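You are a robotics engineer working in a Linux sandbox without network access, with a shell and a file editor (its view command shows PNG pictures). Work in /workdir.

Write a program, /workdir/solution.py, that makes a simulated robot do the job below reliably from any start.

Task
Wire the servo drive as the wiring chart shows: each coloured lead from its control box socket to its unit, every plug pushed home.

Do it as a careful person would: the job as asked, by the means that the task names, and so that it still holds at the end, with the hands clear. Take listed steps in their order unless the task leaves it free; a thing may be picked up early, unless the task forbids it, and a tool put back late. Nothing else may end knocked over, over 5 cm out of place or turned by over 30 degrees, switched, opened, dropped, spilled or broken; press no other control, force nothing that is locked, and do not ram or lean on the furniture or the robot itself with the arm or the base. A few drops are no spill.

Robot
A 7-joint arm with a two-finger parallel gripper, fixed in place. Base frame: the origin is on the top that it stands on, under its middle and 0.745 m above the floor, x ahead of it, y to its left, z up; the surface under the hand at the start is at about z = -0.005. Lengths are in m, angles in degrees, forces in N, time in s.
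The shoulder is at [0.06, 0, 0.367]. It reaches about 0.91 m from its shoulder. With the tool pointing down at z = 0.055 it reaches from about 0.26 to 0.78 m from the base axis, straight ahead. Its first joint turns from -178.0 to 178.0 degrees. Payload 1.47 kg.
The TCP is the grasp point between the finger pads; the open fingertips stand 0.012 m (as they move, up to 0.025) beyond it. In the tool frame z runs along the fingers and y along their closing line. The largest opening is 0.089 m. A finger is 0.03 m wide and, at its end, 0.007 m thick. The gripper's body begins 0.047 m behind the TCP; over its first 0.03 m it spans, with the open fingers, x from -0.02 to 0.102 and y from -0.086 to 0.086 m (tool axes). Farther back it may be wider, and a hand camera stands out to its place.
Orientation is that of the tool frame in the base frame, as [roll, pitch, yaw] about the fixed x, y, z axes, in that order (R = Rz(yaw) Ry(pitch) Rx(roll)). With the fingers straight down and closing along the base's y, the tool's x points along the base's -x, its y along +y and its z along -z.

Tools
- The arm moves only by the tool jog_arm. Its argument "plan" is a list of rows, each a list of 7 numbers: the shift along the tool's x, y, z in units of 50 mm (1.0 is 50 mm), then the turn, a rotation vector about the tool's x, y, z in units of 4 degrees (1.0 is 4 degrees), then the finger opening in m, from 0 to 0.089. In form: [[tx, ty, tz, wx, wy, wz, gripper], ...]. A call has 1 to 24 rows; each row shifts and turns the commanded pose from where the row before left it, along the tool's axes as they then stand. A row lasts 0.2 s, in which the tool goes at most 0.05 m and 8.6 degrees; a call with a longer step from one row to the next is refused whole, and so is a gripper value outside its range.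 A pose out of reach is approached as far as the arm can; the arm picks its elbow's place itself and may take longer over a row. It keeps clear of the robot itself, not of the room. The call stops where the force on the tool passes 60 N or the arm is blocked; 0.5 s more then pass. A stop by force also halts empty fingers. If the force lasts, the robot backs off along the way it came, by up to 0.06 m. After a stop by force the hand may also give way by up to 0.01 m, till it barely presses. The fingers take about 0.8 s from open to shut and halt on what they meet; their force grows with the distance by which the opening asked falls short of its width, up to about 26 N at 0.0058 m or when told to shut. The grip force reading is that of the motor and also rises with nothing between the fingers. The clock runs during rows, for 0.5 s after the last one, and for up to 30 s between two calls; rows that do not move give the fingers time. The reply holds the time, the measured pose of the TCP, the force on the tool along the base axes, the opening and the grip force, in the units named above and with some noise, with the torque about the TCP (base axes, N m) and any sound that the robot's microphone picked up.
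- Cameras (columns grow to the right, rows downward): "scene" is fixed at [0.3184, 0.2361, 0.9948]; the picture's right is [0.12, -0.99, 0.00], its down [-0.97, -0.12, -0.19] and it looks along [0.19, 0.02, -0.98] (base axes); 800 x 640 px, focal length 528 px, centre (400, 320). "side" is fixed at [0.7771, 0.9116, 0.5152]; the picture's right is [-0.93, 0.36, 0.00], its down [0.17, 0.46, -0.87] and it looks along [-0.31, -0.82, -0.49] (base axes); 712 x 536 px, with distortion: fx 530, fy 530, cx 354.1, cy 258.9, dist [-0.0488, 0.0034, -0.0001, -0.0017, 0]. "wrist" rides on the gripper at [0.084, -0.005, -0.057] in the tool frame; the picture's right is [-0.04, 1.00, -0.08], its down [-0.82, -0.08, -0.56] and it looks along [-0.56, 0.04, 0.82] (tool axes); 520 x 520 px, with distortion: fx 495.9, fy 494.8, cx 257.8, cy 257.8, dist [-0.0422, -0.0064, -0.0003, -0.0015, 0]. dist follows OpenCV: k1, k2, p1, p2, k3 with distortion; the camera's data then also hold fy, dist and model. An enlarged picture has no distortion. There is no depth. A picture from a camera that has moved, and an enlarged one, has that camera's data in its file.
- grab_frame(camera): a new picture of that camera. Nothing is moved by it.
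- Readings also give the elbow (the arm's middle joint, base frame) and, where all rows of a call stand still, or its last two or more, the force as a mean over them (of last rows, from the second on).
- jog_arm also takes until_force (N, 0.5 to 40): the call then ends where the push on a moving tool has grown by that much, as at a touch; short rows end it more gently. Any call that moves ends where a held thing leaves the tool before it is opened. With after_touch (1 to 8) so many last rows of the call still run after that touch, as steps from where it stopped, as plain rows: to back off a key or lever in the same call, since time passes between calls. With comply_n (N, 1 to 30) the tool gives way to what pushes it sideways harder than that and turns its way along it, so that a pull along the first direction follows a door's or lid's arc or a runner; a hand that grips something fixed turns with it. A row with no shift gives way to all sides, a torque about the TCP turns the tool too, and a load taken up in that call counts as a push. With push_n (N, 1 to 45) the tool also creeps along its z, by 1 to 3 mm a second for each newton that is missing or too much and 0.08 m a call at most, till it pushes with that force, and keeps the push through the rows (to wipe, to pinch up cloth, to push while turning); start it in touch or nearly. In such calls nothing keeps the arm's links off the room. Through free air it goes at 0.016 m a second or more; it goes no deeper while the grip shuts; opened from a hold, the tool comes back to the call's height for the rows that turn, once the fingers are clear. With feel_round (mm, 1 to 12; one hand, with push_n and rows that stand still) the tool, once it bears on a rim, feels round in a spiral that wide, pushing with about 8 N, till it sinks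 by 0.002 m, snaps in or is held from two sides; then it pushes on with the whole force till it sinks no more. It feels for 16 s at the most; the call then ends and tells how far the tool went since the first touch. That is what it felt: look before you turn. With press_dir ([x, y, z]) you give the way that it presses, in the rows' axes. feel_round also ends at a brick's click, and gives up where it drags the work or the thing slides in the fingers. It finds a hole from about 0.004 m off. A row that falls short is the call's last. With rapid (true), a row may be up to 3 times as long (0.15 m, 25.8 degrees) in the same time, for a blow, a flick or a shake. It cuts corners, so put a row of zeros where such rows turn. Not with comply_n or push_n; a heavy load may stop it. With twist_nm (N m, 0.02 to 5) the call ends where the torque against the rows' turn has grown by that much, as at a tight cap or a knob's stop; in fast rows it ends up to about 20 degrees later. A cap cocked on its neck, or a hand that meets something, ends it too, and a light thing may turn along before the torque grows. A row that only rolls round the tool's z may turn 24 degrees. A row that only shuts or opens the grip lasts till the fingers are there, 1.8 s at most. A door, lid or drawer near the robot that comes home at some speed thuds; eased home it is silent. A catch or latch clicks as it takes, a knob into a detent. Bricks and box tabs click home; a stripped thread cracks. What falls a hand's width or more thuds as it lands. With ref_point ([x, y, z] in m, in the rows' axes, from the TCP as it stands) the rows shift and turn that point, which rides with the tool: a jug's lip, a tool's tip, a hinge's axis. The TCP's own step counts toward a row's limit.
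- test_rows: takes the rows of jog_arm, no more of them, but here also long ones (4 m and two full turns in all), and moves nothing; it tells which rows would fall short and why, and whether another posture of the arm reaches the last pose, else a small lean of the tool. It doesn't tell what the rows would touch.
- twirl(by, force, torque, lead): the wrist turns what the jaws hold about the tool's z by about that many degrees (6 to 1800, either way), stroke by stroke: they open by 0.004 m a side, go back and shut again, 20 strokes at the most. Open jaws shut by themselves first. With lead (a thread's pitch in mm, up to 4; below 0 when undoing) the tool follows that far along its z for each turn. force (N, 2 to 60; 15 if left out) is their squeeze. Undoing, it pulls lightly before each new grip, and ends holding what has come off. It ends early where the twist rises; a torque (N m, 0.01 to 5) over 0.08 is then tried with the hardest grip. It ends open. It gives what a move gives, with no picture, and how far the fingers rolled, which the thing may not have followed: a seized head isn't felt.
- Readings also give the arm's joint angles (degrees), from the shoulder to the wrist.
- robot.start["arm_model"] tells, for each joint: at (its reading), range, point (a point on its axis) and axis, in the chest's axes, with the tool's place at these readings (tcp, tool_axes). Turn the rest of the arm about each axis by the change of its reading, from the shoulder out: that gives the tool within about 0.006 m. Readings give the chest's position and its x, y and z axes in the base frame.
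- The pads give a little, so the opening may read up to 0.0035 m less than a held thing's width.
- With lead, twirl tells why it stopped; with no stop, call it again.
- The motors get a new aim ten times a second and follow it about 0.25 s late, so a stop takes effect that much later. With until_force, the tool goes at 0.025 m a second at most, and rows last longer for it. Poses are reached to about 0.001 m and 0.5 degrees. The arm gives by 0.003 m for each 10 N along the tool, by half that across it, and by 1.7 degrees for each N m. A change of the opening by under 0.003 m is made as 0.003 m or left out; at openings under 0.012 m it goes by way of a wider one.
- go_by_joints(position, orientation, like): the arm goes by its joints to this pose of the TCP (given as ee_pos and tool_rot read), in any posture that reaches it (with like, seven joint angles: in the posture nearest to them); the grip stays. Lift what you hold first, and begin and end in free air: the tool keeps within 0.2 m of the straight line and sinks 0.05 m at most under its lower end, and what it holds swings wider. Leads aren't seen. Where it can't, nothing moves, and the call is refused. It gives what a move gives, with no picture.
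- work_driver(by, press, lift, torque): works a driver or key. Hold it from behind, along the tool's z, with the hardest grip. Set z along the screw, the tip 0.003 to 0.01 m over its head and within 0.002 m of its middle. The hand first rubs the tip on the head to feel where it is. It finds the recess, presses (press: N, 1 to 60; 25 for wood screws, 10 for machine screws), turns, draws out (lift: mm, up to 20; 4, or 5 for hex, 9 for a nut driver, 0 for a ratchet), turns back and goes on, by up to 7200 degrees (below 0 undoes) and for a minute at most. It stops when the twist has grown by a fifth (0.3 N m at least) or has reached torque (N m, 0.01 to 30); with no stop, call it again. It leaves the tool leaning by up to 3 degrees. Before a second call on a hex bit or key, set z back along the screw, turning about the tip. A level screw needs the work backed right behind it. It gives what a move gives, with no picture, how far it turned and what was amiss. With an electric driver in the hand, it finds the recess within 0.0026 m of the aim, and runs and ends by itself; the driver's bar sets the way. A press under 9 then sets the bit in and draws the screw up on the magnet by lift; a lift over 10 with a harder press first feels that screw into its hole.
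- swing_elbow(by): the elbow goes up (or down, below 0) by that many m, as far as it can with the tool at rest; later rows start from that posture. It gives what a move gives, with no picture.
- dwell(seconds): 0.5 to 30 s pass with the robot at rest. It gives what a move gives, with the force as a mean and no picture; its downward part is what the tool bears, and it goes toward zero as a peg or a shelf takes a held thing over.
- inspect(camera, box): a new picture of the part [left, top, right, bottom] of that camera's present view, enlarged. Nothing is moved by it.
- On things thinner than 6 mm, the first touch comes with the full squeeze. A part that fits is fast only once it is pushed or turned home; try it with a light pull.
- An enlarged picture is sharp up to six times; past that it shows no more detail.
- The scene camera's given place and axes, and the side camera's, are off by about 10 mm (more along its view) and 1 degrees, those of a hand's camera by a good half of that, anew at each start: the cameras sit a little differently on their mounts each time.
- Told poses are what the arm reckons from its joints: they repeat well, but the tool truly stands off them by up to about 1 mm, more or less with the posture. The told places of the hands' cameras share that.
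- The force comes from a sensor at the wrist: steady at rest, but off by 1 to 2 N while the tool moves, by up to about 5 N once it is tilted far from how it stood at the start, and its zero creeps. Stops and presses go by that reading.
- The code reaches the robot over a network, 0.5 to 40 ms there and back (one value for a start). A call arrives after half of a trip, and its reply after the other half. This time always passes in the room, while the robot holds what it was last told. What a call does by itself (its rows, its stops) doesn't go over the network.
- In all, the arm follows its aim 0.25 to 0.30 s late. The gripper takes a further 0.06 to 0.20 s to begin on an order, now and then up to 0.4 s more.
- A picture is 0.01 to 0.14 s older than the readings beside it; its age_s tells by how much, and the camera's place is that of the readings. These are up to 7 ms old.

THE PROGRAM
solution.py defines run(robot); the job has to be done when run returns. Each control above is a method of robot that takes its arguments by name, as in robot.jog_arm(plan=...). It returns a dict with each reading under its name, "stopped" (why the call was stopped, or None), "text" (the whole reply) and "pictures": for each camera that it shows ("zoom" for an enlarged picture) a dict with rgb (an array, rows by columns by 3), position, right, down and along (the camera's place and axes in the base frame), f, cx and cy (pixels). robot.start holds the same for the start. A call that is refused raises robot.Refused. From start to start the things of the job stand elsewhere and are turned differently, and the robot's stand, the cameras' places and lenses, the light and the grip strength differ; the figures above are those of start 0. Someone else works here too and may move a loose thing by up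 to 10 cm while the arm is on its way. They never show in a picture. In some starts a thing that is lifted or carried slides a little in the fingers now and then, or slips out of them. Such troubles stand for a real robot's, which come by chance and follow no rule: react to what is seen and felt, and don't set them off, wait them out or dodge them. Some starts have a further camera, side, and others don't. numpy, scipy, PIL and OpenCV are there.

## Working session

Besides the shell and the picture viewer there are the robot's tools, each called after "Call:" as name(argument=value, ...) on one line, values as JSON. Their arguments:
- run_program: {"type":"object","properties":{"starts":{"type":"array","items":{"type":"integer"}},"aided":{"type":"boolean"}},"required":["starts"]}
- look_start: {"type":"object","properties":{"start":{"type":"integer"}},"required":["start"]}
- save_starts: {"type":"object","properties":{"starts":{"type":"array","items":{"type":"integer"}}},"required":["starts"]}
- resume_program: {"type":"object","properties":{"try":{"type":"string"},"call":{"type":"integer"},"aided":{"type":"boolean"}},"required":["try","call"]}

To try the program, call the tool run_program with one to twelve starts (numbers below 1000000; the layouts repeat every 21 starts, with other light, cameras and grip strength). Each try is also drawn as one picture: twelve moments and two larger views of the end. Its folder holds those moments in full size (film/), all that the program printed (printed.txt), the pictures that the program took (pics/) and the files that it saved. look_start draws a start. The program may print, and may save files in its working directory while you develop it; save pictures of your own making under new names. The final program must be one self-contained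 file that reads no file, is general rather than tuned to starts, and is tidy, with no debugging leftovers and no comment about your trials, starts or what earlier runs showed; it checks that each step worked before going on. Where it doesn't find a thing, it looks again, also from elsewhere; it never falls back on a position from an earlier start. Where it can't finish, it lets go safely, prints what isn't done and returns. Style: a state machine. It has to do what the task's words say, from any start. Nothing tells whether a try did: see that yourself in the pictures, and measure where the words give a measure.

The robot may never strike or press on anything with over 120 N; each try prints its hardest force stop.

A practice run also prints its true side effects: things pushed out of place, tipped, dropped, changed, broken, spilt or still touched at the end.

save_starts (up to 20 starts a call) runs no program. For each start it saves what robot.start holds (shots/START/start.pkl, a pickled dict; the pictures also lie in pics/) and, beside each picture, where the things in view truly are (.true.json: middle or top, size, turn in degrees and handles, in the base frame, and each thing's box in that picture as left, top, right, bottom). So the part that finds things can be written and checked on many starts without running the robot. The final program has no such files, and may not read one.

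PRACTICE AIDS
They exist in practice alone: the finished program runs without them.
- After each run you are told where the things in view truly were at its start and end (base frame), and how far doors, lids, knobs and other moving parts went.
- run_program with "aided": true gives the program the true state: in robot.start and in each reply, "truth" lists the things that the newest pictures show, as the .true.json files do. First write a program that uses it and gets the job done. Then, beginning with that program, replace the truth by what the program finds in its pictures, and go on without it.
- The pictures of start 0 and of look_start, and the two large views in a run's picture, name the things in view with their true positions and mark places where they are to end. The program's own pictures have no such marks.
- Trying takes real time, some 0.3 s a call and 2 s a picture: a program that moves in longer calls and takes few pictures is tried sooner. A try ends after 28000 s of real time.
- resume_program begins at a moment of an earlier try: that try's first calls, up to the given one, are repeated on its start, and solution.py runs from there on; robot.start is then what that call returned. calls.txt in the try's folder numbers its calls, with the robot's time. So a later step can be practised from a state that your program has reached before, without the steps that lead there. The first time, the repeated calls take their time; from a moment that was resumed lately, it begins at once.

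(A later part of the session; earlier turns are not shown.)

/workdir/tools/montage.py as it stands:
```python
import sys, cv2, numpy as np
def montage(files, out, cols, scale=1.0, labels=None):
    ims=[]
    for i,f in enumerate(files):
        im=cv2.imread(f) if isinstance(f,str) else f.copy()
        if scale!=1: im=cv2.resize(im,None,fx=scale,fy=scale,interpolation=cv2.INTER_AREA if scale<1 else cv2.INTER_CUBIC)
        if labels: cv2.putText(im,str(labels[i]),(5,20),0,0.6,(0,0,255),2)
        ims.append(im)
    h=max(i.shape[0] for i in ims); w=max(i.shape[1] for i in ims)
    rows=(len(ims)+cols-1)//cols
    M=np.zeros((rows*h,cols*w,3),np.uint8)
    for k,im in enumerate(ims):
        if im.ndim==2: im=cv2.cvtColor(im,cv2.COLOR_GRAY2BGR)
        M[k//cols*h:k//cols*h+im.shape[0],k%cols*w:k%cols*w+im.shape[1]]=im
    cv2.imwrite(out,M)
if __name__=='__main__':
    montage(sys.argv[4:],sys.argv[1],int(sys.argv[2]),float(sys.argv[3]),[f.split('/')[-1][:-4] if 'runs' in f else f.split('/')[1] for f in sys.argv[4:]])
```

View /workdir/view/a.png

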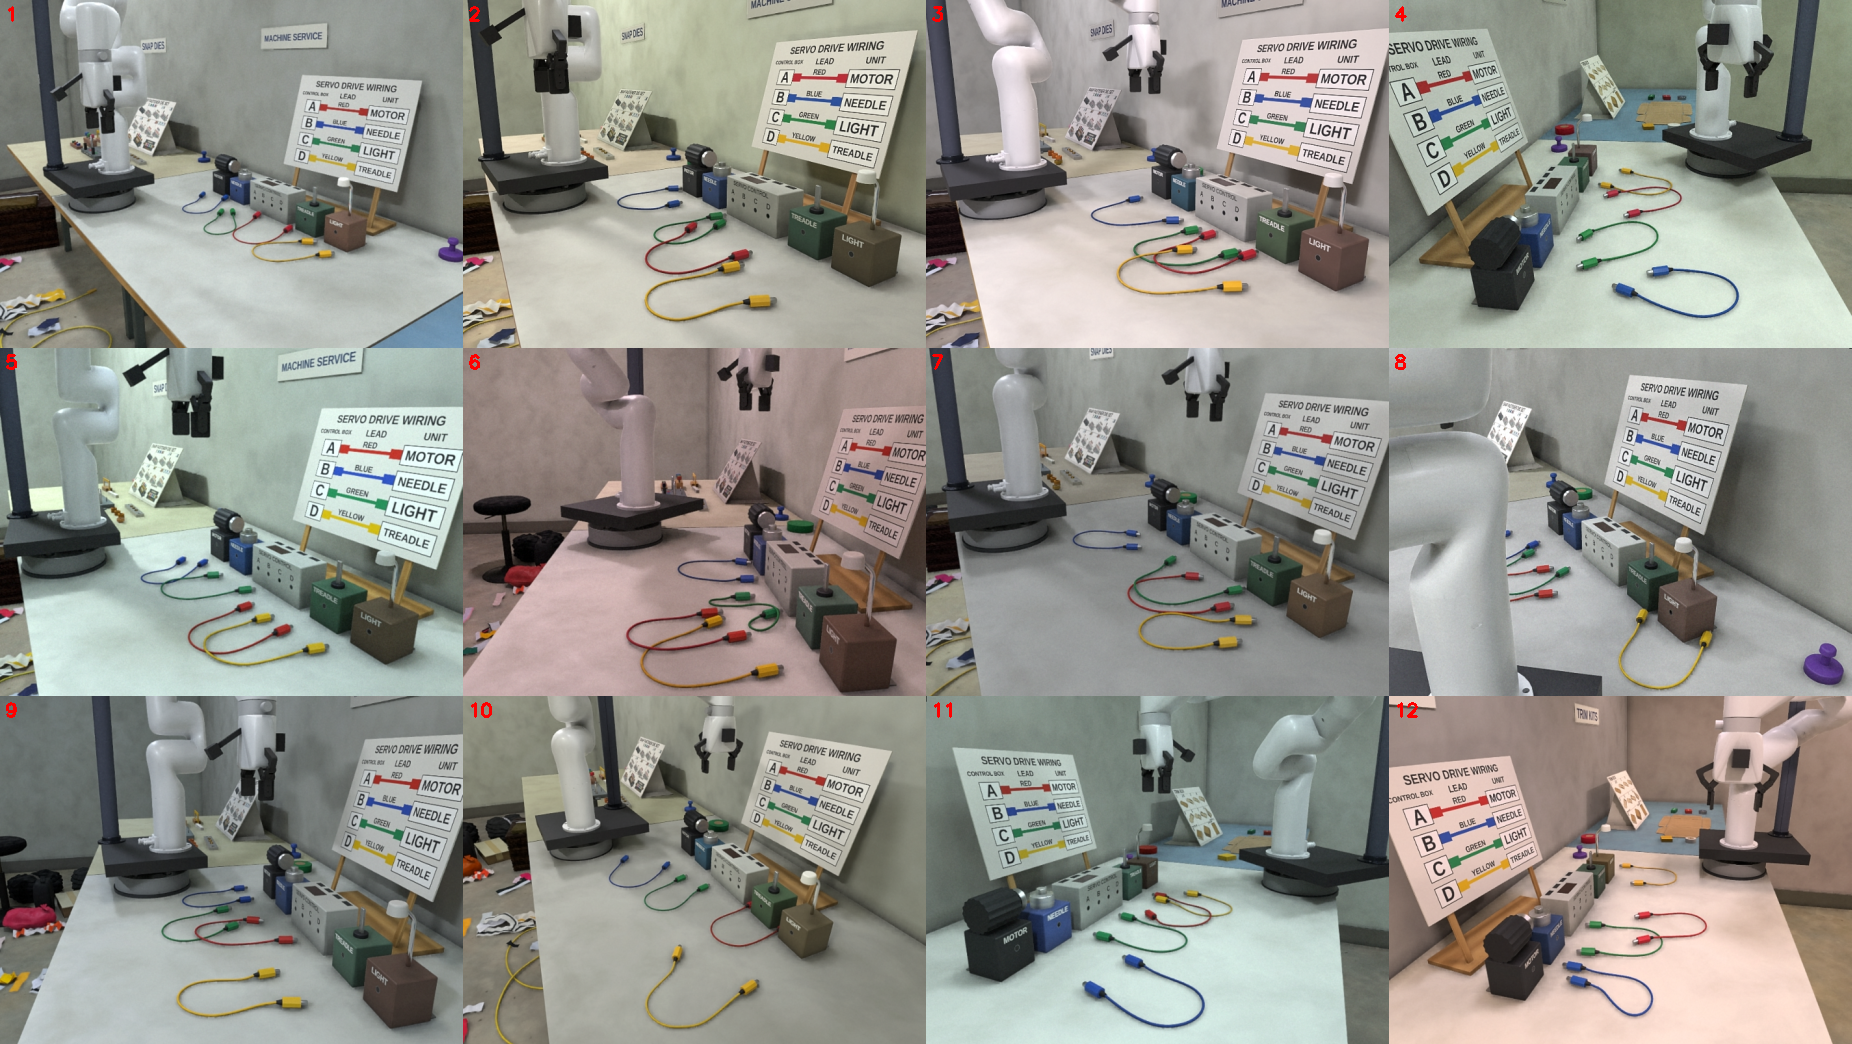

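View /workdir/view/b.png

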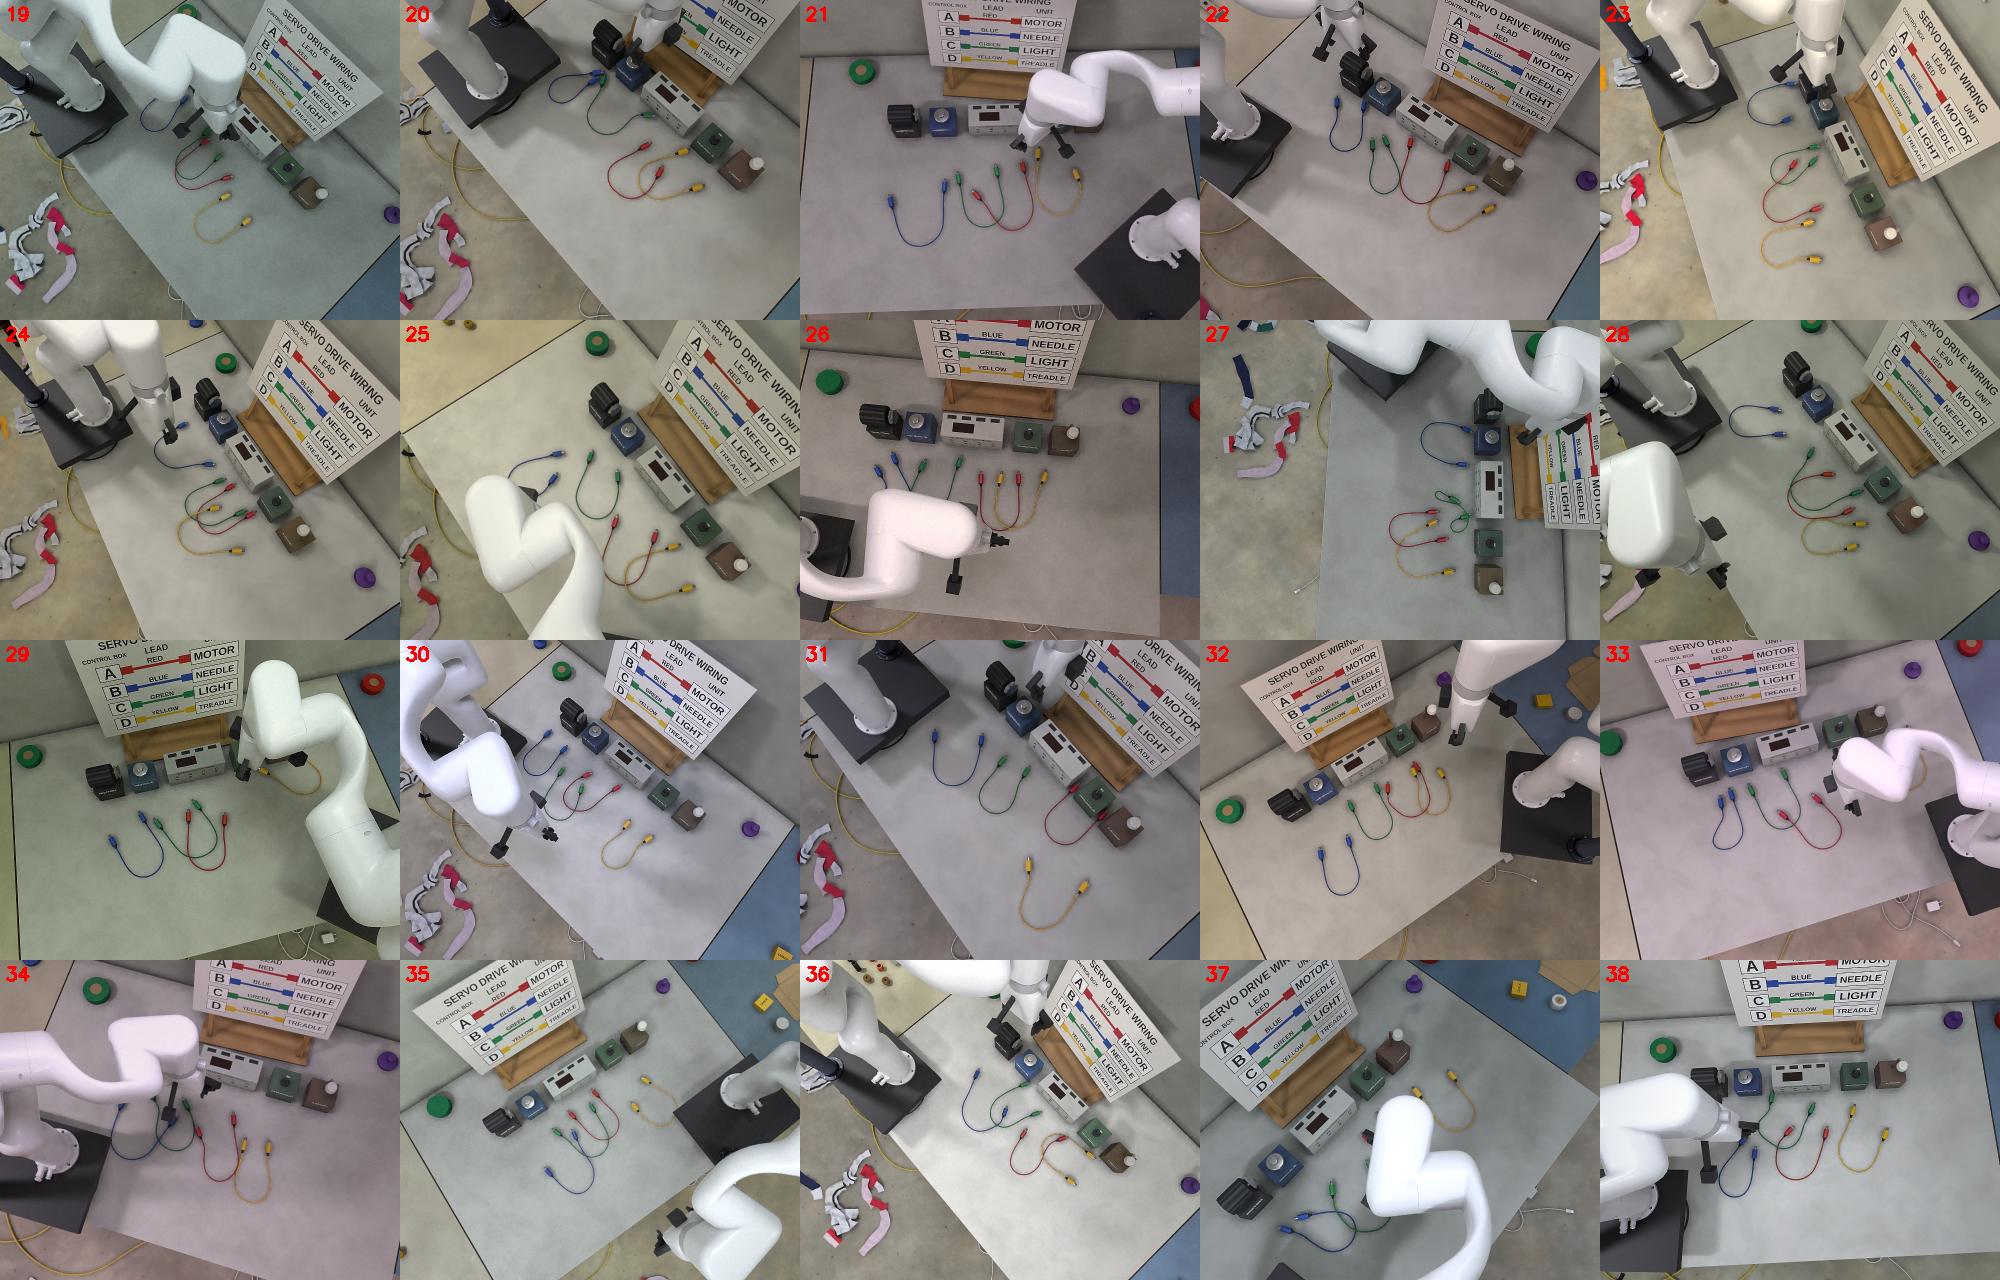

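```bash
cd /workdir && python3 -c "
import pickle,json,numpy as np
from scipy.spatial.transform import Rotation as Ro
np.set_printoptions(precision=3,suppress=True,linewidth=200)
for i in range(0,40,3):
    d=pickle.load(open(f'shots/{i}/start.pkl','rb'))
    R=Ro.from_euler('xyz',d['tool_rot'],degrees=True).as_matrix()
    p=d['pictures']['wrist']
    print(i,R.T@(p['position']-d['ee_pos']),R.T@p['along'],R.T@p['right'],p['f'],p['rgb'].shape,list(d['pictures']),p.get('dist'),d['pictures']['scene'].get('dist'), p.get('model'))
for i in range(0,40):
    t=json.load(open(f'shots/{i}/pics/000_scene.true.json'))['things']
    print(i,[x['foot_top_z'][0] for x in t if 'plug' in x['name']],[x['tilt'] for x in t if 'plug' in x['name']])
"
cat > lib0.py <<'E'
import numpy as np, pickle
from scipy.spatial.transform import Rotation as Ro
np.set_printoptions(precision=4,suppress=True,linewidth=200)
def pose(r): return np.array(r['ee_pos']), Ro.from_euler('xyz',r['tool_rot'],degrees=True).as_matrix()
def frame(heading,lean=0):
    h=np.radians(heading); f=np.array([np.cos(h),np.sin(h),0]); x=-f; z=np.array([0,0,-1.]); y=np.cross(z,x)
    return np.c_[x,y,z]@Ro.from_euler('y',-lean,degrees=True).as_matrix()
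class Arm:
    def __init__(s,robot): s.robot=robot; s.r=robot.start; s.g=0.089; s.n=0
    def move(s,p,R,g=None,step=0.04,turn=7,**kw):
        if g is not None: s.g=g
        p0,R0=pose(s.r); p=np.array(p,float)
        rv=Ro.from_matrix(R0.T@R).as_rotvec()
        n=int(max(1,np.ceil(np.linalg.norm(p-p0)/step),np.ceil(np.degrees(np.linalg.norm(rv))/turn)))
        rows=[];Rc=R0
        for i in range(n):
            rows.append([*(Rc.T@(p-p0)/n/0.05),*(np.degrees(rv)/n/4),s.g]); Rc=Rc@Ro.from_rotvec(rv/n).as_matrix()
        for i in range(0,n,24):
            s.r=s.robot.jog_arm(plan=[[float(v) for v in r] for r in rows[i:i+24]],**kw)
            if s.r['stopped']: print('STOP',s.r['stopped']);break
        return s.r
    def snap(s,name,cam='wrist',box=None):
        r=s.robot.grab_frame(camera=cam) if box is None else s.robot.inspect(camera=cam,box=box)
        pickle.dump(r,open(name+'.pkl','wb')); return r
E
cat lib0.py > solution.py; cat >> solution.py <<'E'
def run(robot):
    a=Arm(robot)
    hd=-45
    f=np.array([np.cos(np.radians(hd)),np.sin(np.radians(hd)),0]); l=np.array([-f[1],f[0],0])
    c=np.array([0.55,0.06,0])
    r=a.move(c-0.1*f+[0,0,0.25],frame(hd)); print(r['text']); print(r.keys(), r['pictures'].keys())
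    r=a.snap('a'); print(r['text']); print(r.keys())
    r=a.move(c-0.07*f+[0,0,0.08],frame(hd,20)); print(r['text'])
    a.snap('b'); r=a.snap('bz',box=[130,200,390,460]); print(r['text'], {k:(v if k!='rgb' else v.shape) for k,v in r['pictures']['zoom'].items()})
    r=a.move(c-0.07*f+0.18*l+[0,0,0.08],frame(hd,20)); print(r['text'])
    a.snap('c')
    r=a.move(c-0.07*f-0.18*l+[0,0,0.08],frame(hd,20)); print(r['text'])
    a.snap('d')
    r=a.move([0.504,0.183,0.04],frame(-29,0),g=0.04); print(r['text'])
    a.snap('e'); a.snap('ez',box=[130,130,390,390])
    a.snap('s','scene',[360,100,680,420])
    a.snap('t','side')
    print(robot.test_rows(plan=[[0,0,-2,0,0,0,0.04],[-10,0,0,0,0,0,0.04]]))
E
```

```text
0 [ 0.085 -0.005 -0.056] [-0.565  0.045  0.824] [-0.044  0.996 -0.084] 495.9 (520, 520, 3) ['scene', 'wrist', 'side'] [-0.042 -0.006 -0.    -0.002  0.   ] None radial
3 [ 0.088  0.003 -0.059] [-0.586  0.039  0.809] [0.094 0.995 0.02 ] 488.5 (520, 520, 3) ['scene', 'wrist', 'side'] [-0.076  0.016  0.001 -0.001  0.   ] None radial
6 [ 0.088 -0.002 -0.06 ] [-0.442  0.064  0.895] [ 0.1    0.995 -0.022] 480.2 (520, 520, 3) ['scene', 'wrist', 'side'] [-0.053  0.014 -0.001  0.001  0.   ] None radial
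9 [ 0.09   0.005 -0.06 ] [-0.515 -0.014  0.857] [0.059 0.997 0.052] 444.4 (520, 520, 3) ['scene', 'wrist', 'side'] [-0.01   0.004 -0.     0.001  0.   ] None radial
12 [ 0.087  0.006 -0.055] [-0.554  0.06   0.831] [ 0.013  0.998 -0.063] 496.4 (520, 520, 3) ['scene', 'wrist', 'side'] [-0.039  0.021  0.001 -0.     0.   ] None radial
15 [ 0.093  0.004 -0.061] [-0.454  0.04   0.89 ] [-0.033  0.998 -0.062] 487.6 (520, 520, 3) ['scene', 'wrist', 'side'] [-0.027  0.009 -0.001  0.001  0.   ] None radial
18 [ 0.093  0.004 -0.057] [-0.527 -0.061  0.847] [-0.046  0.998  0.044] 467.5 (520, 520, 3) ['scene', 'wrist', 'side'] [-0.03   0.005  0.001  0.     0.   ] None radial
21 [ 0.092  0.002 -0.061] [-0.548 -0.009  0.836] [0.081 0.995 0.064] 499.6 (520, 520, 3) ['scene', 'wrist', 'side'] [-0.024 -0.017 -0.001 -0.     0.   ] None radial
24 [ 0.09  -0.004 -0.061] [-0.557 -0.031  0.83 ] [-0.099  0.995 -0.029] 463.3 (520, 520, 3) ['scene', 'wrist', 'side'] [-0.056  0.009  0.001  0.     0.   ] None radial
27 [ 0.09  -0.003 -0.056] [-0.578  0.052  0.814] [0.094 0.996 0.003] 472.5 (520, 520, 3) ['scene', 'wrist', 'side'] [-0.062 -0.009 -0.003  0.001  0.   ] None radial
30 [ 0.09  -0.003 -0.061] [-0.472 -0.047  0.88 ] [-0.102  0.995 -0.002] 441.1 (520, 520, 3) ['scene', 'wrist', 'side'] [-0.087  0.017  0.001  0.001  0.   ] None radial
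33 [ 0.09  -0.002 -0.059] [-0.471 -0.004  0.882] [0.055 0.998 0.033] 441.6 (520, 520, 3) ['scene', 'wrist', 'side'] [-0.063  0.001  0.002  0.002  0.   ] None radial
36 [ 0.089 -0.    -0.059] [-0.582  0.05   0.812] [0.101 0.995 0.011] 522.2 (520, 520, 3) ['scene', 'wrist', 'side'] [-0.064 -0.002 -0.002  0.001  0.   ] None radial
39 [ 0.096  0.003 -0.062] [-0.497  0.064  0.865] [ 0.068  0.997 -0.034] 464.5 (520, 520, 3) ['scene', 'wrist', 'side'] [-0.044  0.018 -0.002 -0.001  0.   ] None radial
0 [-0.005, -0.005, -0.005, -0.005, -0.005, -0.005, -0.005, -0.005] [90, 90, 90, 90, 90, 90, 90, 90]
1 [-0.005, -0.005, -0.005, -0.005, -0.005, -0.005, -0.005, -0.005] [90, 90, 90, 90, 90, 90, 90, 90]
2 [-0.004, -0.004, -0.004, -0.004, -0.004, -0.004, -0.004, -0.004] [89, 90, 90, 90, 90, 90, 90, 90]
3 [-0.001, -0.001, -0.001, -0.001, -0.001, -0.001, -0.002, -0.001] [90, 90, 90, 90, 90, 90, 86, 90]
4 [-0.008, -0.009, -0.008, -0.008, -0.008, -0.008, -0.008, -0.008] [90, 87, 90, 90, 90, 90, 90, 90]
5 [-0.009, -0.009, -0.009, -0.009, -0.009, -0.009, -0.009, -0.009] [90, 90, 90, 90, 90, 90, 90, 90]
6 [-0.008, -0.008, -0.008, -0.008, -0.008, -0.008, -0.008, -0.008] [90, 90, 90, 90, 90, 90, 90, 90]
7 [-0.01, -0.01, -0.01, -0.01, -0.01, -0.01, -0.01, -0.01] [90, 90, 90, 90, 90, 90, 90, 90]
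8 [-0.004, -0.004, -0.004, -0.004, -0.004, -0.004, -0.004, -0.004] [90, 90, 90, 90, 90, 90, 90, 90]
9 [-0.009, -0.009, -0.009, -0.009, -0.009, -0.009, -0.009, -0.009] [90, 90, 90, 90, 90, 90, 90, 90]
10 [-0.002, -0.002, -0.002, -0.002, -0.002, -0.002, -0.002, -0.002] [90, 90, 90, 90, 90, 90, 90, 90]
11 [-0.002, -0.002, -0.002, -0.002, -0.002, -0.002, -0.002, -0.002] [90, 90, 90, 90, 90, 90, 90, 90]
12 [-0.008, -0.008, -0.008, -0.008, -0.008, -0.008, -0.008, -0.008] [88, 90, 90, 90, 90, 90, 90, 90]
13 [-0.005, -0.005, -0.005, -0.006, -0.005, -0.005, -0.005, -0.005] [90, 90, 90, 88, 90, 90, 90, 90]
14 [-0.004, -0.004, -0.004, -0.004, -0.004, -0.004, -0.004, -0.004] [90, 90, 90, 90, 90, 90, 90, 90]
15 [0.0, -0.001, 0.0, -0.001, 0.0, 0.0, 0.0, 0.0] [90, 90, 90, 87, 90, 90, 90, 90]
16 [-0.002, -0.002, -0.002, -0.002, -0.003, -0.002, -0.002, -0.002] [90, 90, 90, 90, 88, 90, 90, 90]
17 [-0.006, -0.005, -0.005, -0.005, -0.005, -0.005, -0.005, -0.005] [89, 90, 90, 90, 90, 90, 90, 90]
18 [-0.006, -0.006, -0.006, -0.006, -0.006, -0.006, -0.006, -0.006] [90, 90, 90, 90, 90, 90, 90, 90]
19 [-0.008, -0.008, -0.008, -0.008, -0.008, -0.008, -0.008, -0.008] [90, 90, 90, 90, 90, 90, 90, 90]
20 [-0.008, -0.009, -0.008, -0.008, -0.008, -0.009, -0.008, -0.008] [90, 89, 90, 90, 90, 90, 90, 90]
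21 [-0.005, -0.005, -0.005, -0.005, -0.005, -0.005, -0.005, -0.005] [90, 90, 90, 90, 90, 90, 90, 90]
22 [-0.005, -0.005, -0.005, -0.005, -0.005, -0.005, -0.005, -0.005] [90, 90, 90, 90, 90, 90, 90, 90]
23 [-0.004, -0.004, -0.004, -0.004, -0.004, -0.004, -0.004, -0.004] [89, 90, 90, 90, 90, 90, 90, 90]
24 [-0.001, -0.001, -0.001, -0.001, -0.001, -0.001, -0.002, -0.001] [90, 90, 90, 90, 90, 90, 86, 90]
25 [-0.008, -0.009, -0.008, -0.008, -0.008, -0.008, -0.008, -0.008] [90, 87, 90, 90, 90, 90, 90, 90]
26 [-0.009, -0.009, -0.009, -0.009, -0.009, -0.009, -0.009, -0.009] [90, 90, 90, 90, 90, 90, 90, 90]
27 [-0.008, -0.008, -0.008, -0.008, -0.008, -0.008, -0.008, -0.008] [90, 90, 90, 90, 90, 90, 90, 90]
28 [-0.01, -0.01, -0.01, -0.01, -0.01, -0.01, -0.01, -0.01] [90, 90, 90, 90, 90, 90, 90, 90]
29 [-0.004, -0.004, -0.004, -0.004, -0.004, -0.004, -0.004] [90, 90, 90, 90, 90, 90, 90]
30 [-0.009, -0.009, -0.009, -0.009, -0.009, -0.009, -0.009, -0.009] [90, 90, 90, 90, 90, 90, 90, 90]
31 [-0.002, -0.002, -0.002, -0.002, -0.002, -0.002, -0.002, -0.002] [90, 90, 90, 90, 90, 90, 90, 90]
32 [-0.002, -0.002, -0.002, -0.002, -0.002, -0.002, -0.002, -0.002] [90, 90, 90, 90, 90, 90, 90, 90]
33 [-0.008, -0.008, -0.008, -0.008, -0.008, -0.008, -0.008, -0.008] [88, 90, 90, 90, 90, 90, 90, 90]
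34 [-0.005, -0.005, -0.005, -0.006, -0.005, -0.005, -0.005, -0.005] [90, 90, 90, 88, 90, 90, 90, 90]
35 [-0.004, -0.004, -0.004, -0.004, -0.004, -0.004, -0.004, -0.004] [90, 90, 90, 90, 90, 90, 90, 90]
36 [0.0, -0.001, 0.0, -0.001, 0.0, 0.0, 0.0, 0.0] [90, 90, 90, 88, 90, 90, 90, 90]
37 [-0.002, -0.002, -0.002, -0.002, -0.003, -0.002, -0.002, -0.002] [90, 90, 90, 90, 88, 90, 90, 90]
38 [-0.006, -0.005, -0.005, -0.005, -0.005, -0.005, -0.005, -0.005] [89, 90, 90, 90, 90, 90, 90, 90]
39 [-0.006, -0.006, -0.006, -0.006, -0.006, -0.006, -0.006, -0.006] [90, 90, 90, 90, 90, 90, 90, 90]
```

Call:
run_program(starts=[0], aided=true)

```text
start 0: the program ran to its end; ended at 8 s after 15 calls; force stops 0; side effects: none; picture: runs/004_start0/film.png
truly, at the start (base frame, m): red lead middle [0.375, 0.22, -0.001]; red plug middle [0.485, 0.28, 0.003], turned -87.0 degrees; red plug middle [0.461, 0.112, 0.003], turned -119.0 degrees; blue lead middle [0.517, 0.464, -0.003]; blue plug middle [0.638, 0.49, 0.003], turned -113.0 degrees; blue plug middle [0.571, 0.337, 0.003], turned -133.0 degrees; green lead middle [0.442, 0.286, -0.003]; green plug middle [0.561, 0.288, 0.003], turned -119.0 degrees; green plug middle [0.504, 0.183, 0.003], turned -119.0 degrees; yellow lead middle [0.331, 0.096, -0.003]; yellow plug middle [0.462, 0.047, 0.003], turned -135.0 degrees; yellow plug middle [0.335, 0.001, 0.003], turned -109.0 degrees; wiring chart middle [0.738, -0.015, 0.192], turned -135.0 degrees; pattern weight middle [0.387, -0.447, 0.017], turned -69.0 degrees
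truly, at the end (base frame, m): red lead middle [0.375, 0.22, -0.001]; red plug middle [0.485, 0.28, 0.003], turned -87.0 degrees; red plug middle [0.461, 0.112, 0.003], turned -119.0 degrees; blue lead middle [0.517, 0.464, -0.003]; blue plug middle [0.638, 0.49, 0.003], turned -113.0 degrees; blue plug middle [0.571, 0.337, 0.003], turned -133.0 degrees; green lead middle [0.442, 0.286, -0.003]; green plug middle [0.561, 0.288, 0.003], turned -119.0 degrees; green plug middle [0.504, 0.183, 0.003], turned -119.0 degrees; yellow lead middle [0.331, 0.096, -0.003]; yellow plug middle [0.462, 0.047, 0.003], turned -135.0 degrees; yellow plug middle [0.335, 0.001, 0.003], turned -109.0 degrees; wiring chart middle [0.738, -0.015, 0.192], turned -135.0 degrees
position: [0.0001, -0.0002, 0.3671]
chest axes: [[1.0, 0.0, 0.0], [0.0, 1.0, 0.0], [0.0, 0.0, 1.0]]
{'stopped': None, 'text': 'would fall short: row 2 (row 2: joint 7 at its end (1 is at the shoulder); short by 0.178 m and 0.0 degrees; no clear posture reaches the last pose from here)', 'would fall short': 'row 2 (row 2: joint 7 at its end (1 is at the shoulder); short by 0.178 m and 0.0 degrees; no clear posture reaches the last pose from here)', 'truth': [{'name': 'red lead', 'centre': [0.375, 0.22, -0.001], 'corners': [[0.441, 0.123, 0.003], [0.462, 0.278, 0.003], [0.341, 0.274, 0.0], [0.332, 0.188, -0.003]], 'top_z': 0.003}, {'name': 'red plug', 'centre': [0.485, 0.28, 0.003], 'size': [0.016, 0.016, 0.049], 'yaw': -87.0, 'tilt': 90, 'foot_top_z': [-0.005, 0.011]}, {'name': 'red plug', 'centre': [0.461, 0.112, 0.003], 'size': [0.016, 0.016, 0.049], 'yaw': -119.0, 'tilt': 90, 'foot_top_z': [-0.005, 0.011]}, {'name': 'blue lead', 'centre': [0.517, 0.464, -0.003], 'corners': [[0.554, 0.352, 0.003], [0.617, 0.499, 0.003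], [0.504, 0.525, -0.003], [0.467, 0.438, -0.003]], 'top_z': 0.003}, {'name': 'blue plug', 'centre': [0.638, 0.49, 0.003], 'size': [0.016, 0.016, 0.049], 'yaw': -113.0, 'tilt': 90, 'foot_top_z': [-0.005, 0.011]}, {'name': 'blue plug', 'centre': [0.571, 0.337, 0.003], 'size': [0.016, 0.016, 0.049], 'yaw': -133.0, 'tilt': 90, 'foot_top_z': [-0.005, 0.011]}, {'name': 'green lead', 'centre': [0.442, 0.286, -0.003], 'corners': [[0.484, 0.194, 0.003], [0.541, 0.299, 0.003], [0.429, 0.343, -0.003], [0.384, 0.27, -0.003]], 'top_z': 0.003}, {'name': 'green plug', 'centre': [0.561, 0.288, 0.003], 'size': [0.016, 0.016, 0.049], 'yaw': -119.0, 'tilt': 90, 'foot_top_z': [-0.005, 0.011]}, {'name': 'green plug', 'centre': [0.504, 0.183, 0.003], 'size': [0.016, 0.016, 0.049], 'yaw': -119.0, 'tilt': 90, 'foot_top_z': [-0.005, 0.011]}, {'name': 'yellow lead', 'centre': [0.331, 0.096, -0.003], 'corners': [[0.446, 0.063, 0.003], [0.363, 0.14, -0.003], [0.266, 0.107, -0.003], [0.3, 0.014, 0.0]], 'top_z': 0.003}, {'name': 'yellow plug', 'centre': [0.462, 0.047, 0.003], 'size': [0.016, 0.016, 0.049], 'yaw': -135.0, 'tilt': 90, 'foot_top_z': [-0.005, 0.011]}, {'name': 'yellow plug', 'centre': [0.335, 0.001, 0.003], 'size': [0.016, 0.016, 0.049], 'yaw': -109.0, 'tilt': 90, 'foot_top_z': [-0.005, 0.011]}, {'name': 'wiring chart', 'centre': [0.738, -0.015, 0.192], 'size': [0.399, 0.123, 0.393], 'yaw': -135.0, 'tilt': 0, 'foot_top_z': [-0.005, 0.388]}], 'pictures': {}}
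```

```bash
cd /workdir && ls runs/004_start0 runs/004_start0/*/; cat runs/004_start0/calls.txt | cut -c1-200; cut -c1-400 runs/004_start0/printed.txt | grep -v chest | head -90; python3 tools/montage.py view/a.png 3 1 runs/004_start0/pics/*.png
```

```text
runs/004_start0:
a.pkl
b.pkl
bz.pkl
c.pkl
calls.txt
d.pkl
e.pkl
ez.pkl
film
film.png
pics
printed.txt
s.pkl
solution.py
t.pkl

runs/004_start0/film/:
00_0s.png
01_0s.png
02_0s.png
03_5s.png
04_5s.png
05_5s.png
06_5s.png
07_5s.png
08_5s.png
09_8s.png
10_8s.png
11_8s.png

runs/004_start0/pics/:
000_scene.json
000_scene.png
000_side.json
000_side.png
000_wrist.json
000_wrist.png
002_wrist.json
002_wrist.png
004_wrist.json
004_wrist.png
005_zoom.json
005_zoom.png
008_wrist.json
008_wrist.png
010_wrist.json
010_wrist.png
012_wrist.json
012_wrist.png
013_zoom.json
013_zoom.png
014_zoom.json
014_zoom.png
015_side.json
015_side.png
1 3.0 s jog_arm
2 3.0 s grab_frame
3 4.6 s jog_arm
4 4.6 s grab_frame
5 4.6 s inspect
6 5.4 s jog_arm
7 5.4 s grab_frame
8 6.3 s jog_arm
9 6.4 s grab_frame
10 7.7 s jog_arm
11 7.7 s grab_frame
12 7.7 s inspect
13 7.7 s inspect
14 7.7 s grab_frame
15 7.7 s test_rows
t: 3.0
ee_pos: [0.4727, 0.0895, 0.2583]
tool_rot: [179.9, -0.1, 141.9]
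contact_force: [0.1, -0.3, -0.2]
torque: [0.04, 0.01, 0.0]
grip_width: 0.0889
gripper_force: 0.1
joint angles: [-100.7, -106.5, 59.6, 125.5, 86.5, 124.1, 175.4]
elbow: [0.158, 0.275, 0.309]
out of reach, approached as far as the arm can: row 7 (row 7: joint 7 at its end (1 is at the shoulder); short by 0.008 m and 1.0 degrees)
joints allow a turn about the tool's z of: [0.0, -350.0]
taken
dict_keys(['stopped', 'text', 'taken', 'truth', 'pictures'])
t: 4.6
ee_pos: [0.4725, 0.0884, 0.2556]
tool_rot: [-180.0, 0.0, 141.8]
contact_force: [0.2, -0.3, 0.0]
torque: [0.05, 0.02, 0.0]
grip_width: 0.0889
gripper_force: 0.1
joint angles: [-103.5, -111.1, 56.9, 125.7, 89.6, 128.6, 175.2]
elbow: [0.1691, 0.2661, 0.2879]
out of reach, approached as far as the arm can: row 1 (row 1: joint 7 at its end (1 is at the shoulder); short by 0.035 m and 4.0 degrees)
joints allow a turn about the tool's z of: [0.0, -350.0]
1.98 times; it has an f, cx and cy of its own {'position': array([0.4029, 0.1367, 0.3118]), 'right': array([0.6503, 0.7551, 0.0834]), 'down': array([ 0.5965, -0.5755,  0.5595]), 'along': array([ 0.4704, -0.3141, -0.8247]), 'f': 979.5, 'cx': 254.9, 'cy': 114.8, 'age_s': 0.032, 'rgb': (520, 520, 3)}
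t: 5.4
ee_pos: [0.4738, 0.0887, 0.2548]
tool_rot: [-180.0, 0.1, 141.8]
contact_force: [0.5, 0.0, -0.1]
torque: [0.0, 0.07, 0.0]
grip_width: 0.0889
gripper_force: 0.1
joint angles: [-104.1, -112.1, 56.3, 125.6, 90.5, 129.5, 175.4]
elbow: [0.171, 0.2632, 0.2841]
out of reach, approached as far as the arm can: row 1 (row 1: joint 7 at its end (1 is at the shoulder); short by 0.039 m and 3.0 degrees)
joints allow a turn about the tool's z of: [0.0, -350.0]
t: 6.3
ee_pos: [0.4435, 0.055, 0.2043]
tool_rot: [-179.8, 5.6, 140.2]
contact_force: [0.2, 0.0, 0.0]
torque: [-0.01, 0.04, 0.0]
grip_width: 0.0889
gripper_force: 0.1
joint angles: [-90.7, -115.6, 68.3, 139.5, 92.1, 117.4, 175.3]
elbow: [0.112, 0.2721, 0.2581]
out of reach, approached as far as the arm can: row 2 (row 2: joint 2, 7 at its end (1 is at the shoulder); short by 0.009 m and 1.0 degrees)
joints allow a turn about the tool's z of: [0.0, -350.0]
t: 7.7
ee_pos: [0.4465, 0.0604, 0.1962]
tool_rot: [180.0, 5.3, 141.4]
contact_force: [-0.1, -0.4, 0.0]
torque: [0.06, -0.02, 0.01]
grip_width: 0.0391
gripper_force: 0.0
joint angles: [-89.9, -115.7, 69.8, 139.3, 93.6, 116.8, 175.2]
elbow: [0.1088, 0.272, 0.2559]
out of reach, approached as far as the arm can: row 1 (row 1: joint 2, 7 at its end (1 is at the shoulder); short by 0.026 m and 1.0 degrees)
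joints allow a turn about the tool's z of: [0.0, -350.0]
{'stopped': None, 'text': 'would fall short: row 2 (row 2: joint 7 at its end (1 is at the shoulder); short by 0.178 m and 0.0 degrees; no clear posture reaches the last pose from here)', 'would fall short': 'row 2 (row 2: joint 7 at its end (1 is at the shoulder); short by 0.178 m and 0.0 degrees; no clear posture reaches the last pose from here)', 'truth': [{'name': 'red lead', 'centre': [0.375,
```

View /workdir/view/a.png

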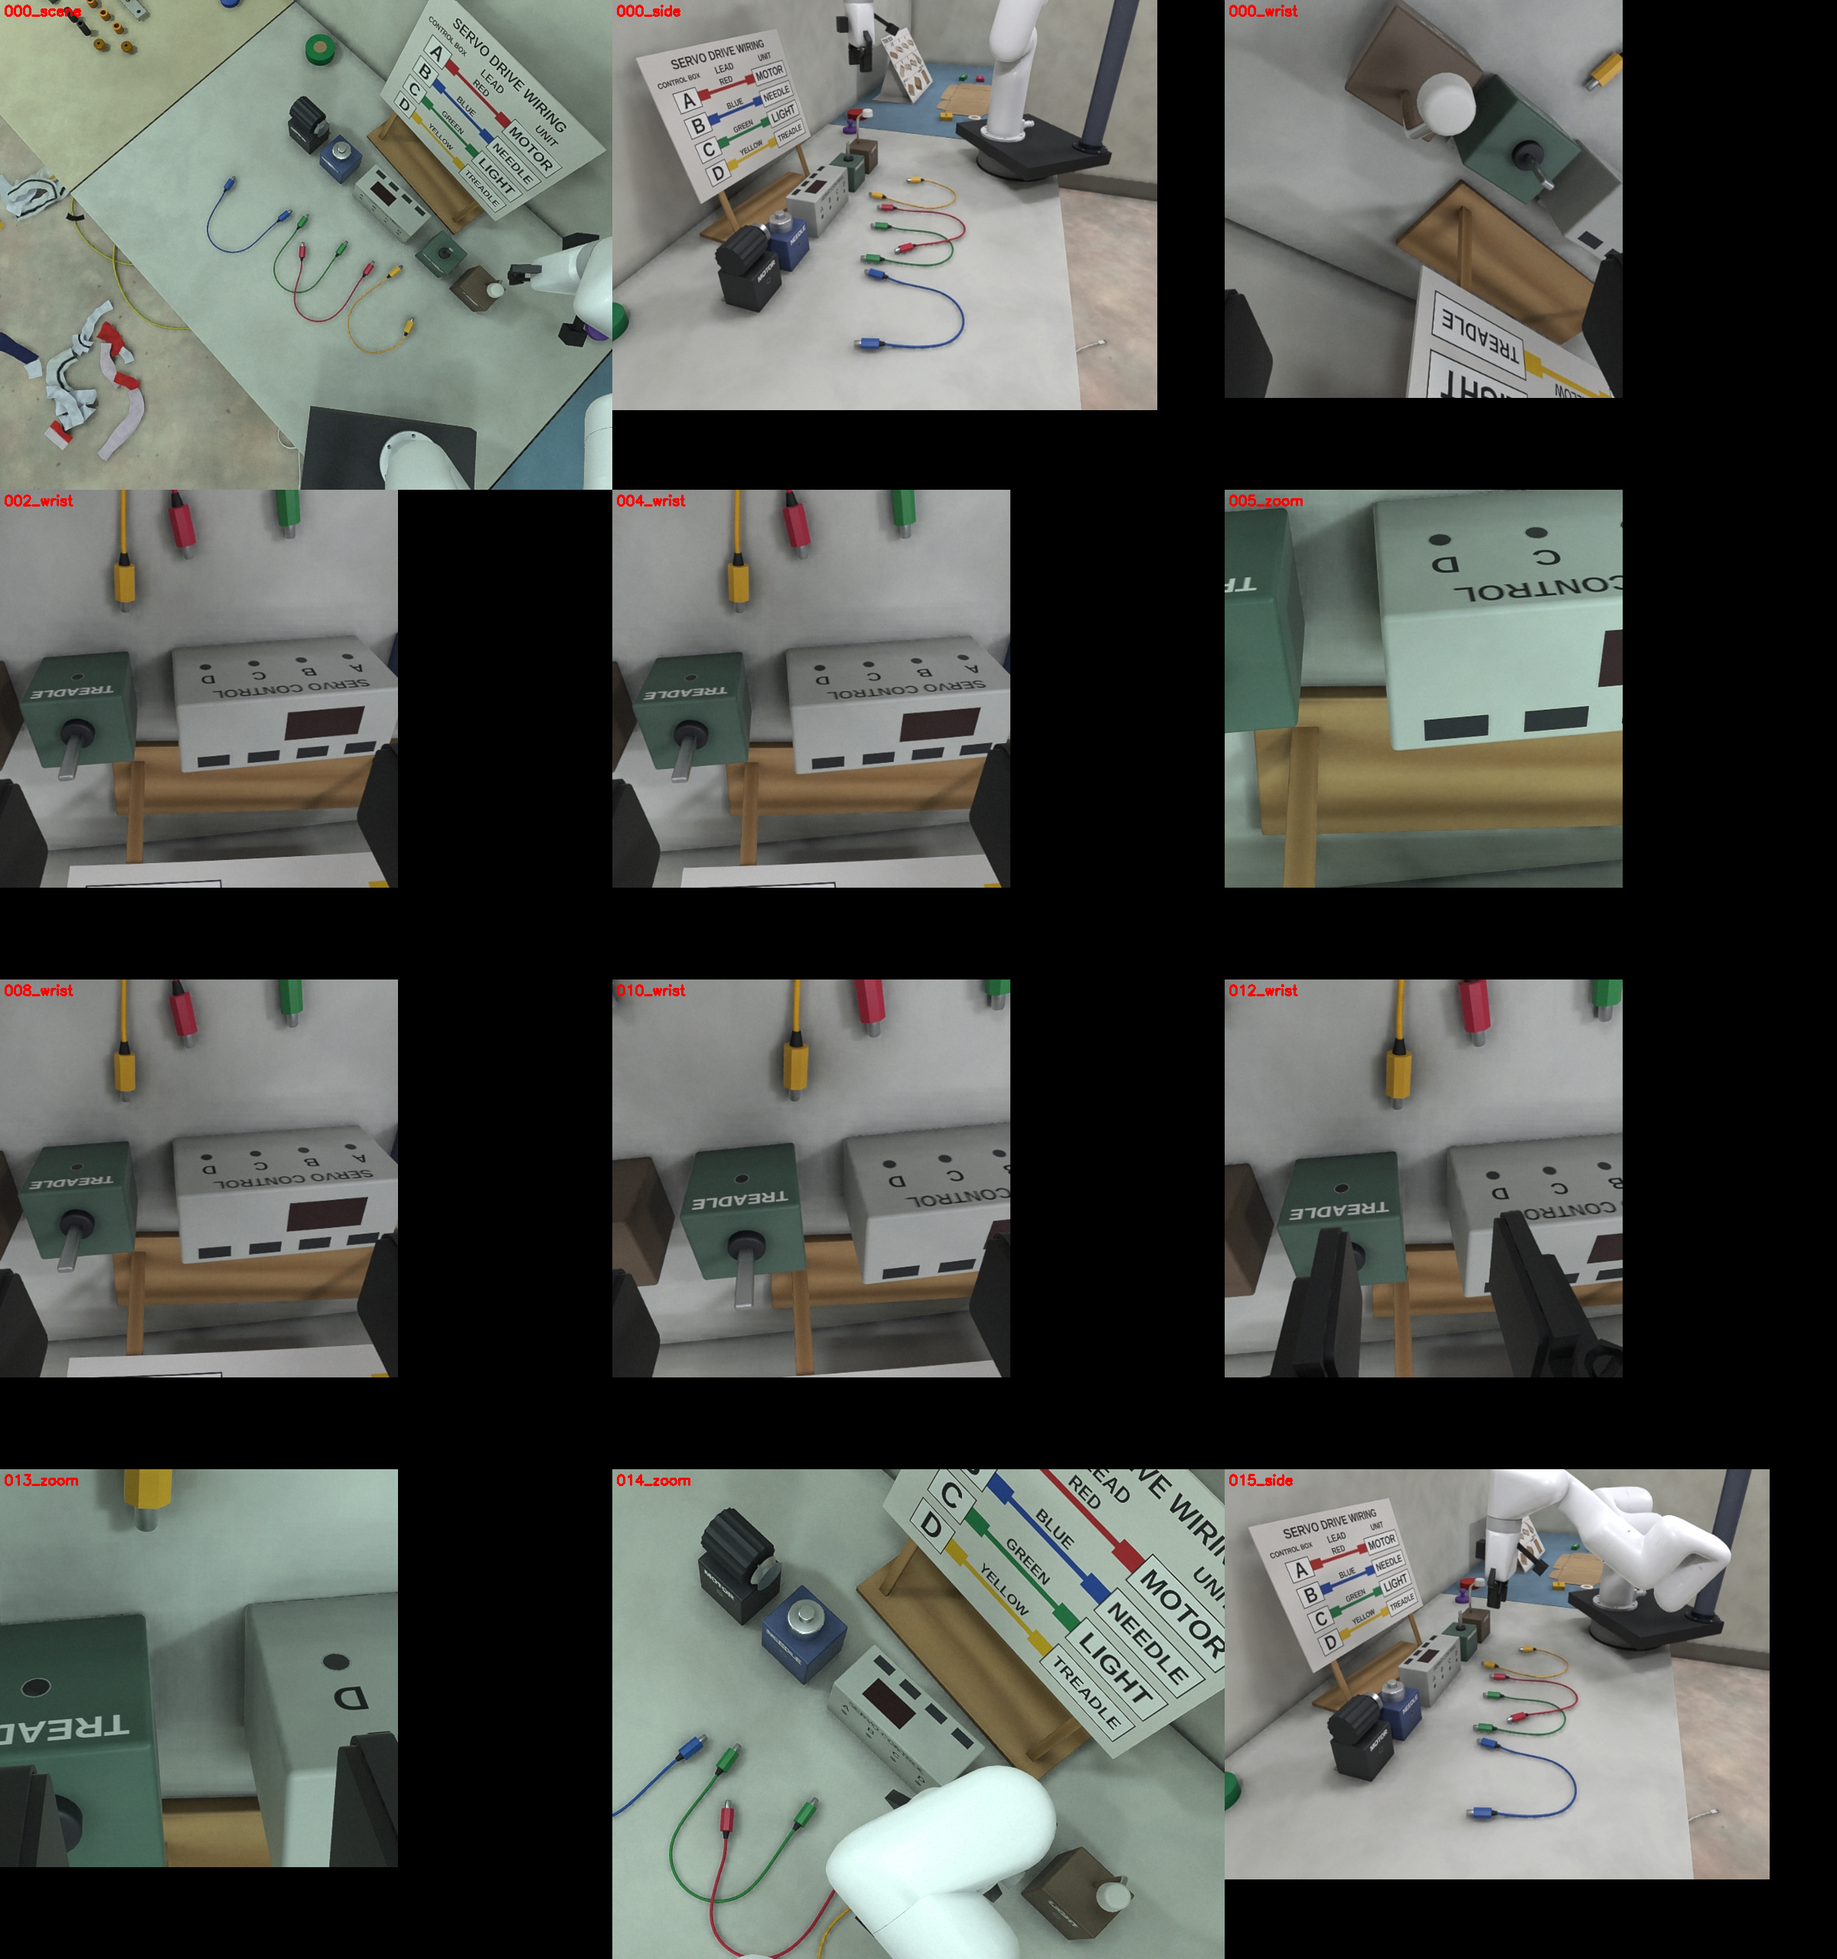

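```bash
cd /workdir && cat >> lib0.py <<'E'
class Kin:
    def __init__(s,start):
        m=start['arm_model']; c=np.array(start['chest position']); A=np.array(start['chest axes']).T
        s.q0=np.radians(m['at']); s.rng=np.radians(m['range'])
        s.pt=np.array(m['point'])@A.T+c; s.ax=np.array(m['axis'])@A.T; s.ax/=np.linalg.norm(s.ax,axis=1)[:,None]
        s.p0,s.R0=pose(start)
    def fk(s,q):
        R=np.eye(3);t=np.zeros(3);P=[];W=[]
        for i in range(7):
            P.append(R@s.pt[i]+t);W.append(R@s.ax[i])
            Ri=Ro.from_rotvec(s.ax[i]*(q[i]-s.q0[i])).as_matrix()
            t=t+R@(s.pt[i]-Ri@s.pt[i]);R=R@Ri
        p=R@s.p0+t;W=np.array(W)
        return p,R@s.R0,np.vstack([np.cross(W,p-np.array(P)).T,W.T])
    def ik(s,p,R,j3=0):
        az=np.arctan2(p[1],p[0]-0.06); hd=np.arctan2(-R[1,0],-R[0,0])
        q=np.array([az-j3*.8,0.3,j3,1.7,0,1.1,np.pi+az-hd])
        for k in range(50):
            pp,RR,J=s.fk(q); e=np.r_[p-pp,Ro.from_matrix(R@RR.T).as_rotvec()]
            if np.linalg.norm(e)<1e-5:break
            J[:,2]=0
            d=J.T@np.linalg.solve(J@J.T+1e-4*np.eye(6),e); q+=d*min(1,0.4/np.abs(d).max())
        q=(q+np.pi)%(2*np.pi)-np.pi
        return np.degrees(q),np.linalg.norm(e)
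def brief(r,tag=''):
    skip=('t:','ee_pos','tool_rot','contact_force','torque:','grip_width','gripper_force','joint angles','elbow','chest')
    print(tag,r['t'],r['ee_pos'],r['tool_rot'],'F',r['contact_force'],'T',r['torque'],'g',r['grip_width'],r['gripper_force'],r['joint angles'],r['stopped'],[l for l in r['text'].split('\n') if not l.startswith(skip)])
E
cat lib0.py > solution.py; cat >> solution.py <<'E'
def run(robot):
    a=Arm(robot);k=Kin(robot.start)
    hd=-45
    f=np.array([np.cos(np.radians(hd)),np.sin(np.radians(hd)),0]); l=np.array([-f[1],f[0],0])
    c=np.array([0.56,0.05,0])
    p=c-0.1*f+[0,0,0.3];R=frame(hd);q,e=k.ik(p,R);print(q,e)
    a.r=robot.go_by_joints(position=p.tolist(),orientation=Ro.from_matrix(R).as_euler('xyz',degrees=True).tolist(),like=q.tolist()); brief(a.r)
    r=a.snap('a')
    brief(a.move(c-0.1*f+[0,0,0.25],frame(hd,45)))
    r=a.snap('a2')
    brief(a.move(c-0.03*f+0.05*l+[0,0,0.06],frame(hd,20)))
    a.snap('b'); r=a.snap('bz',box=[160,160,360,360])
    brief(a.move(c-0.03*f+0.24*l+[0,0,0.06],frame(hd,20)))
    a.snap('c');a.snap('cz',box=[0,0,520,520])
    brief(a.move(c-0.03*f-0.16*l+[0,0,0.06],frame(hd,20)))
    a.snap('d')
    brief(a.move([0.504,0.183,0.04],frame(-29,0),g=0.04))
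    a.snap('e'); a.snap('ez',box=[130,130,390,390])
    a.snap('t','side',[200,100,520,340])
E
```

```text
(no output)
```

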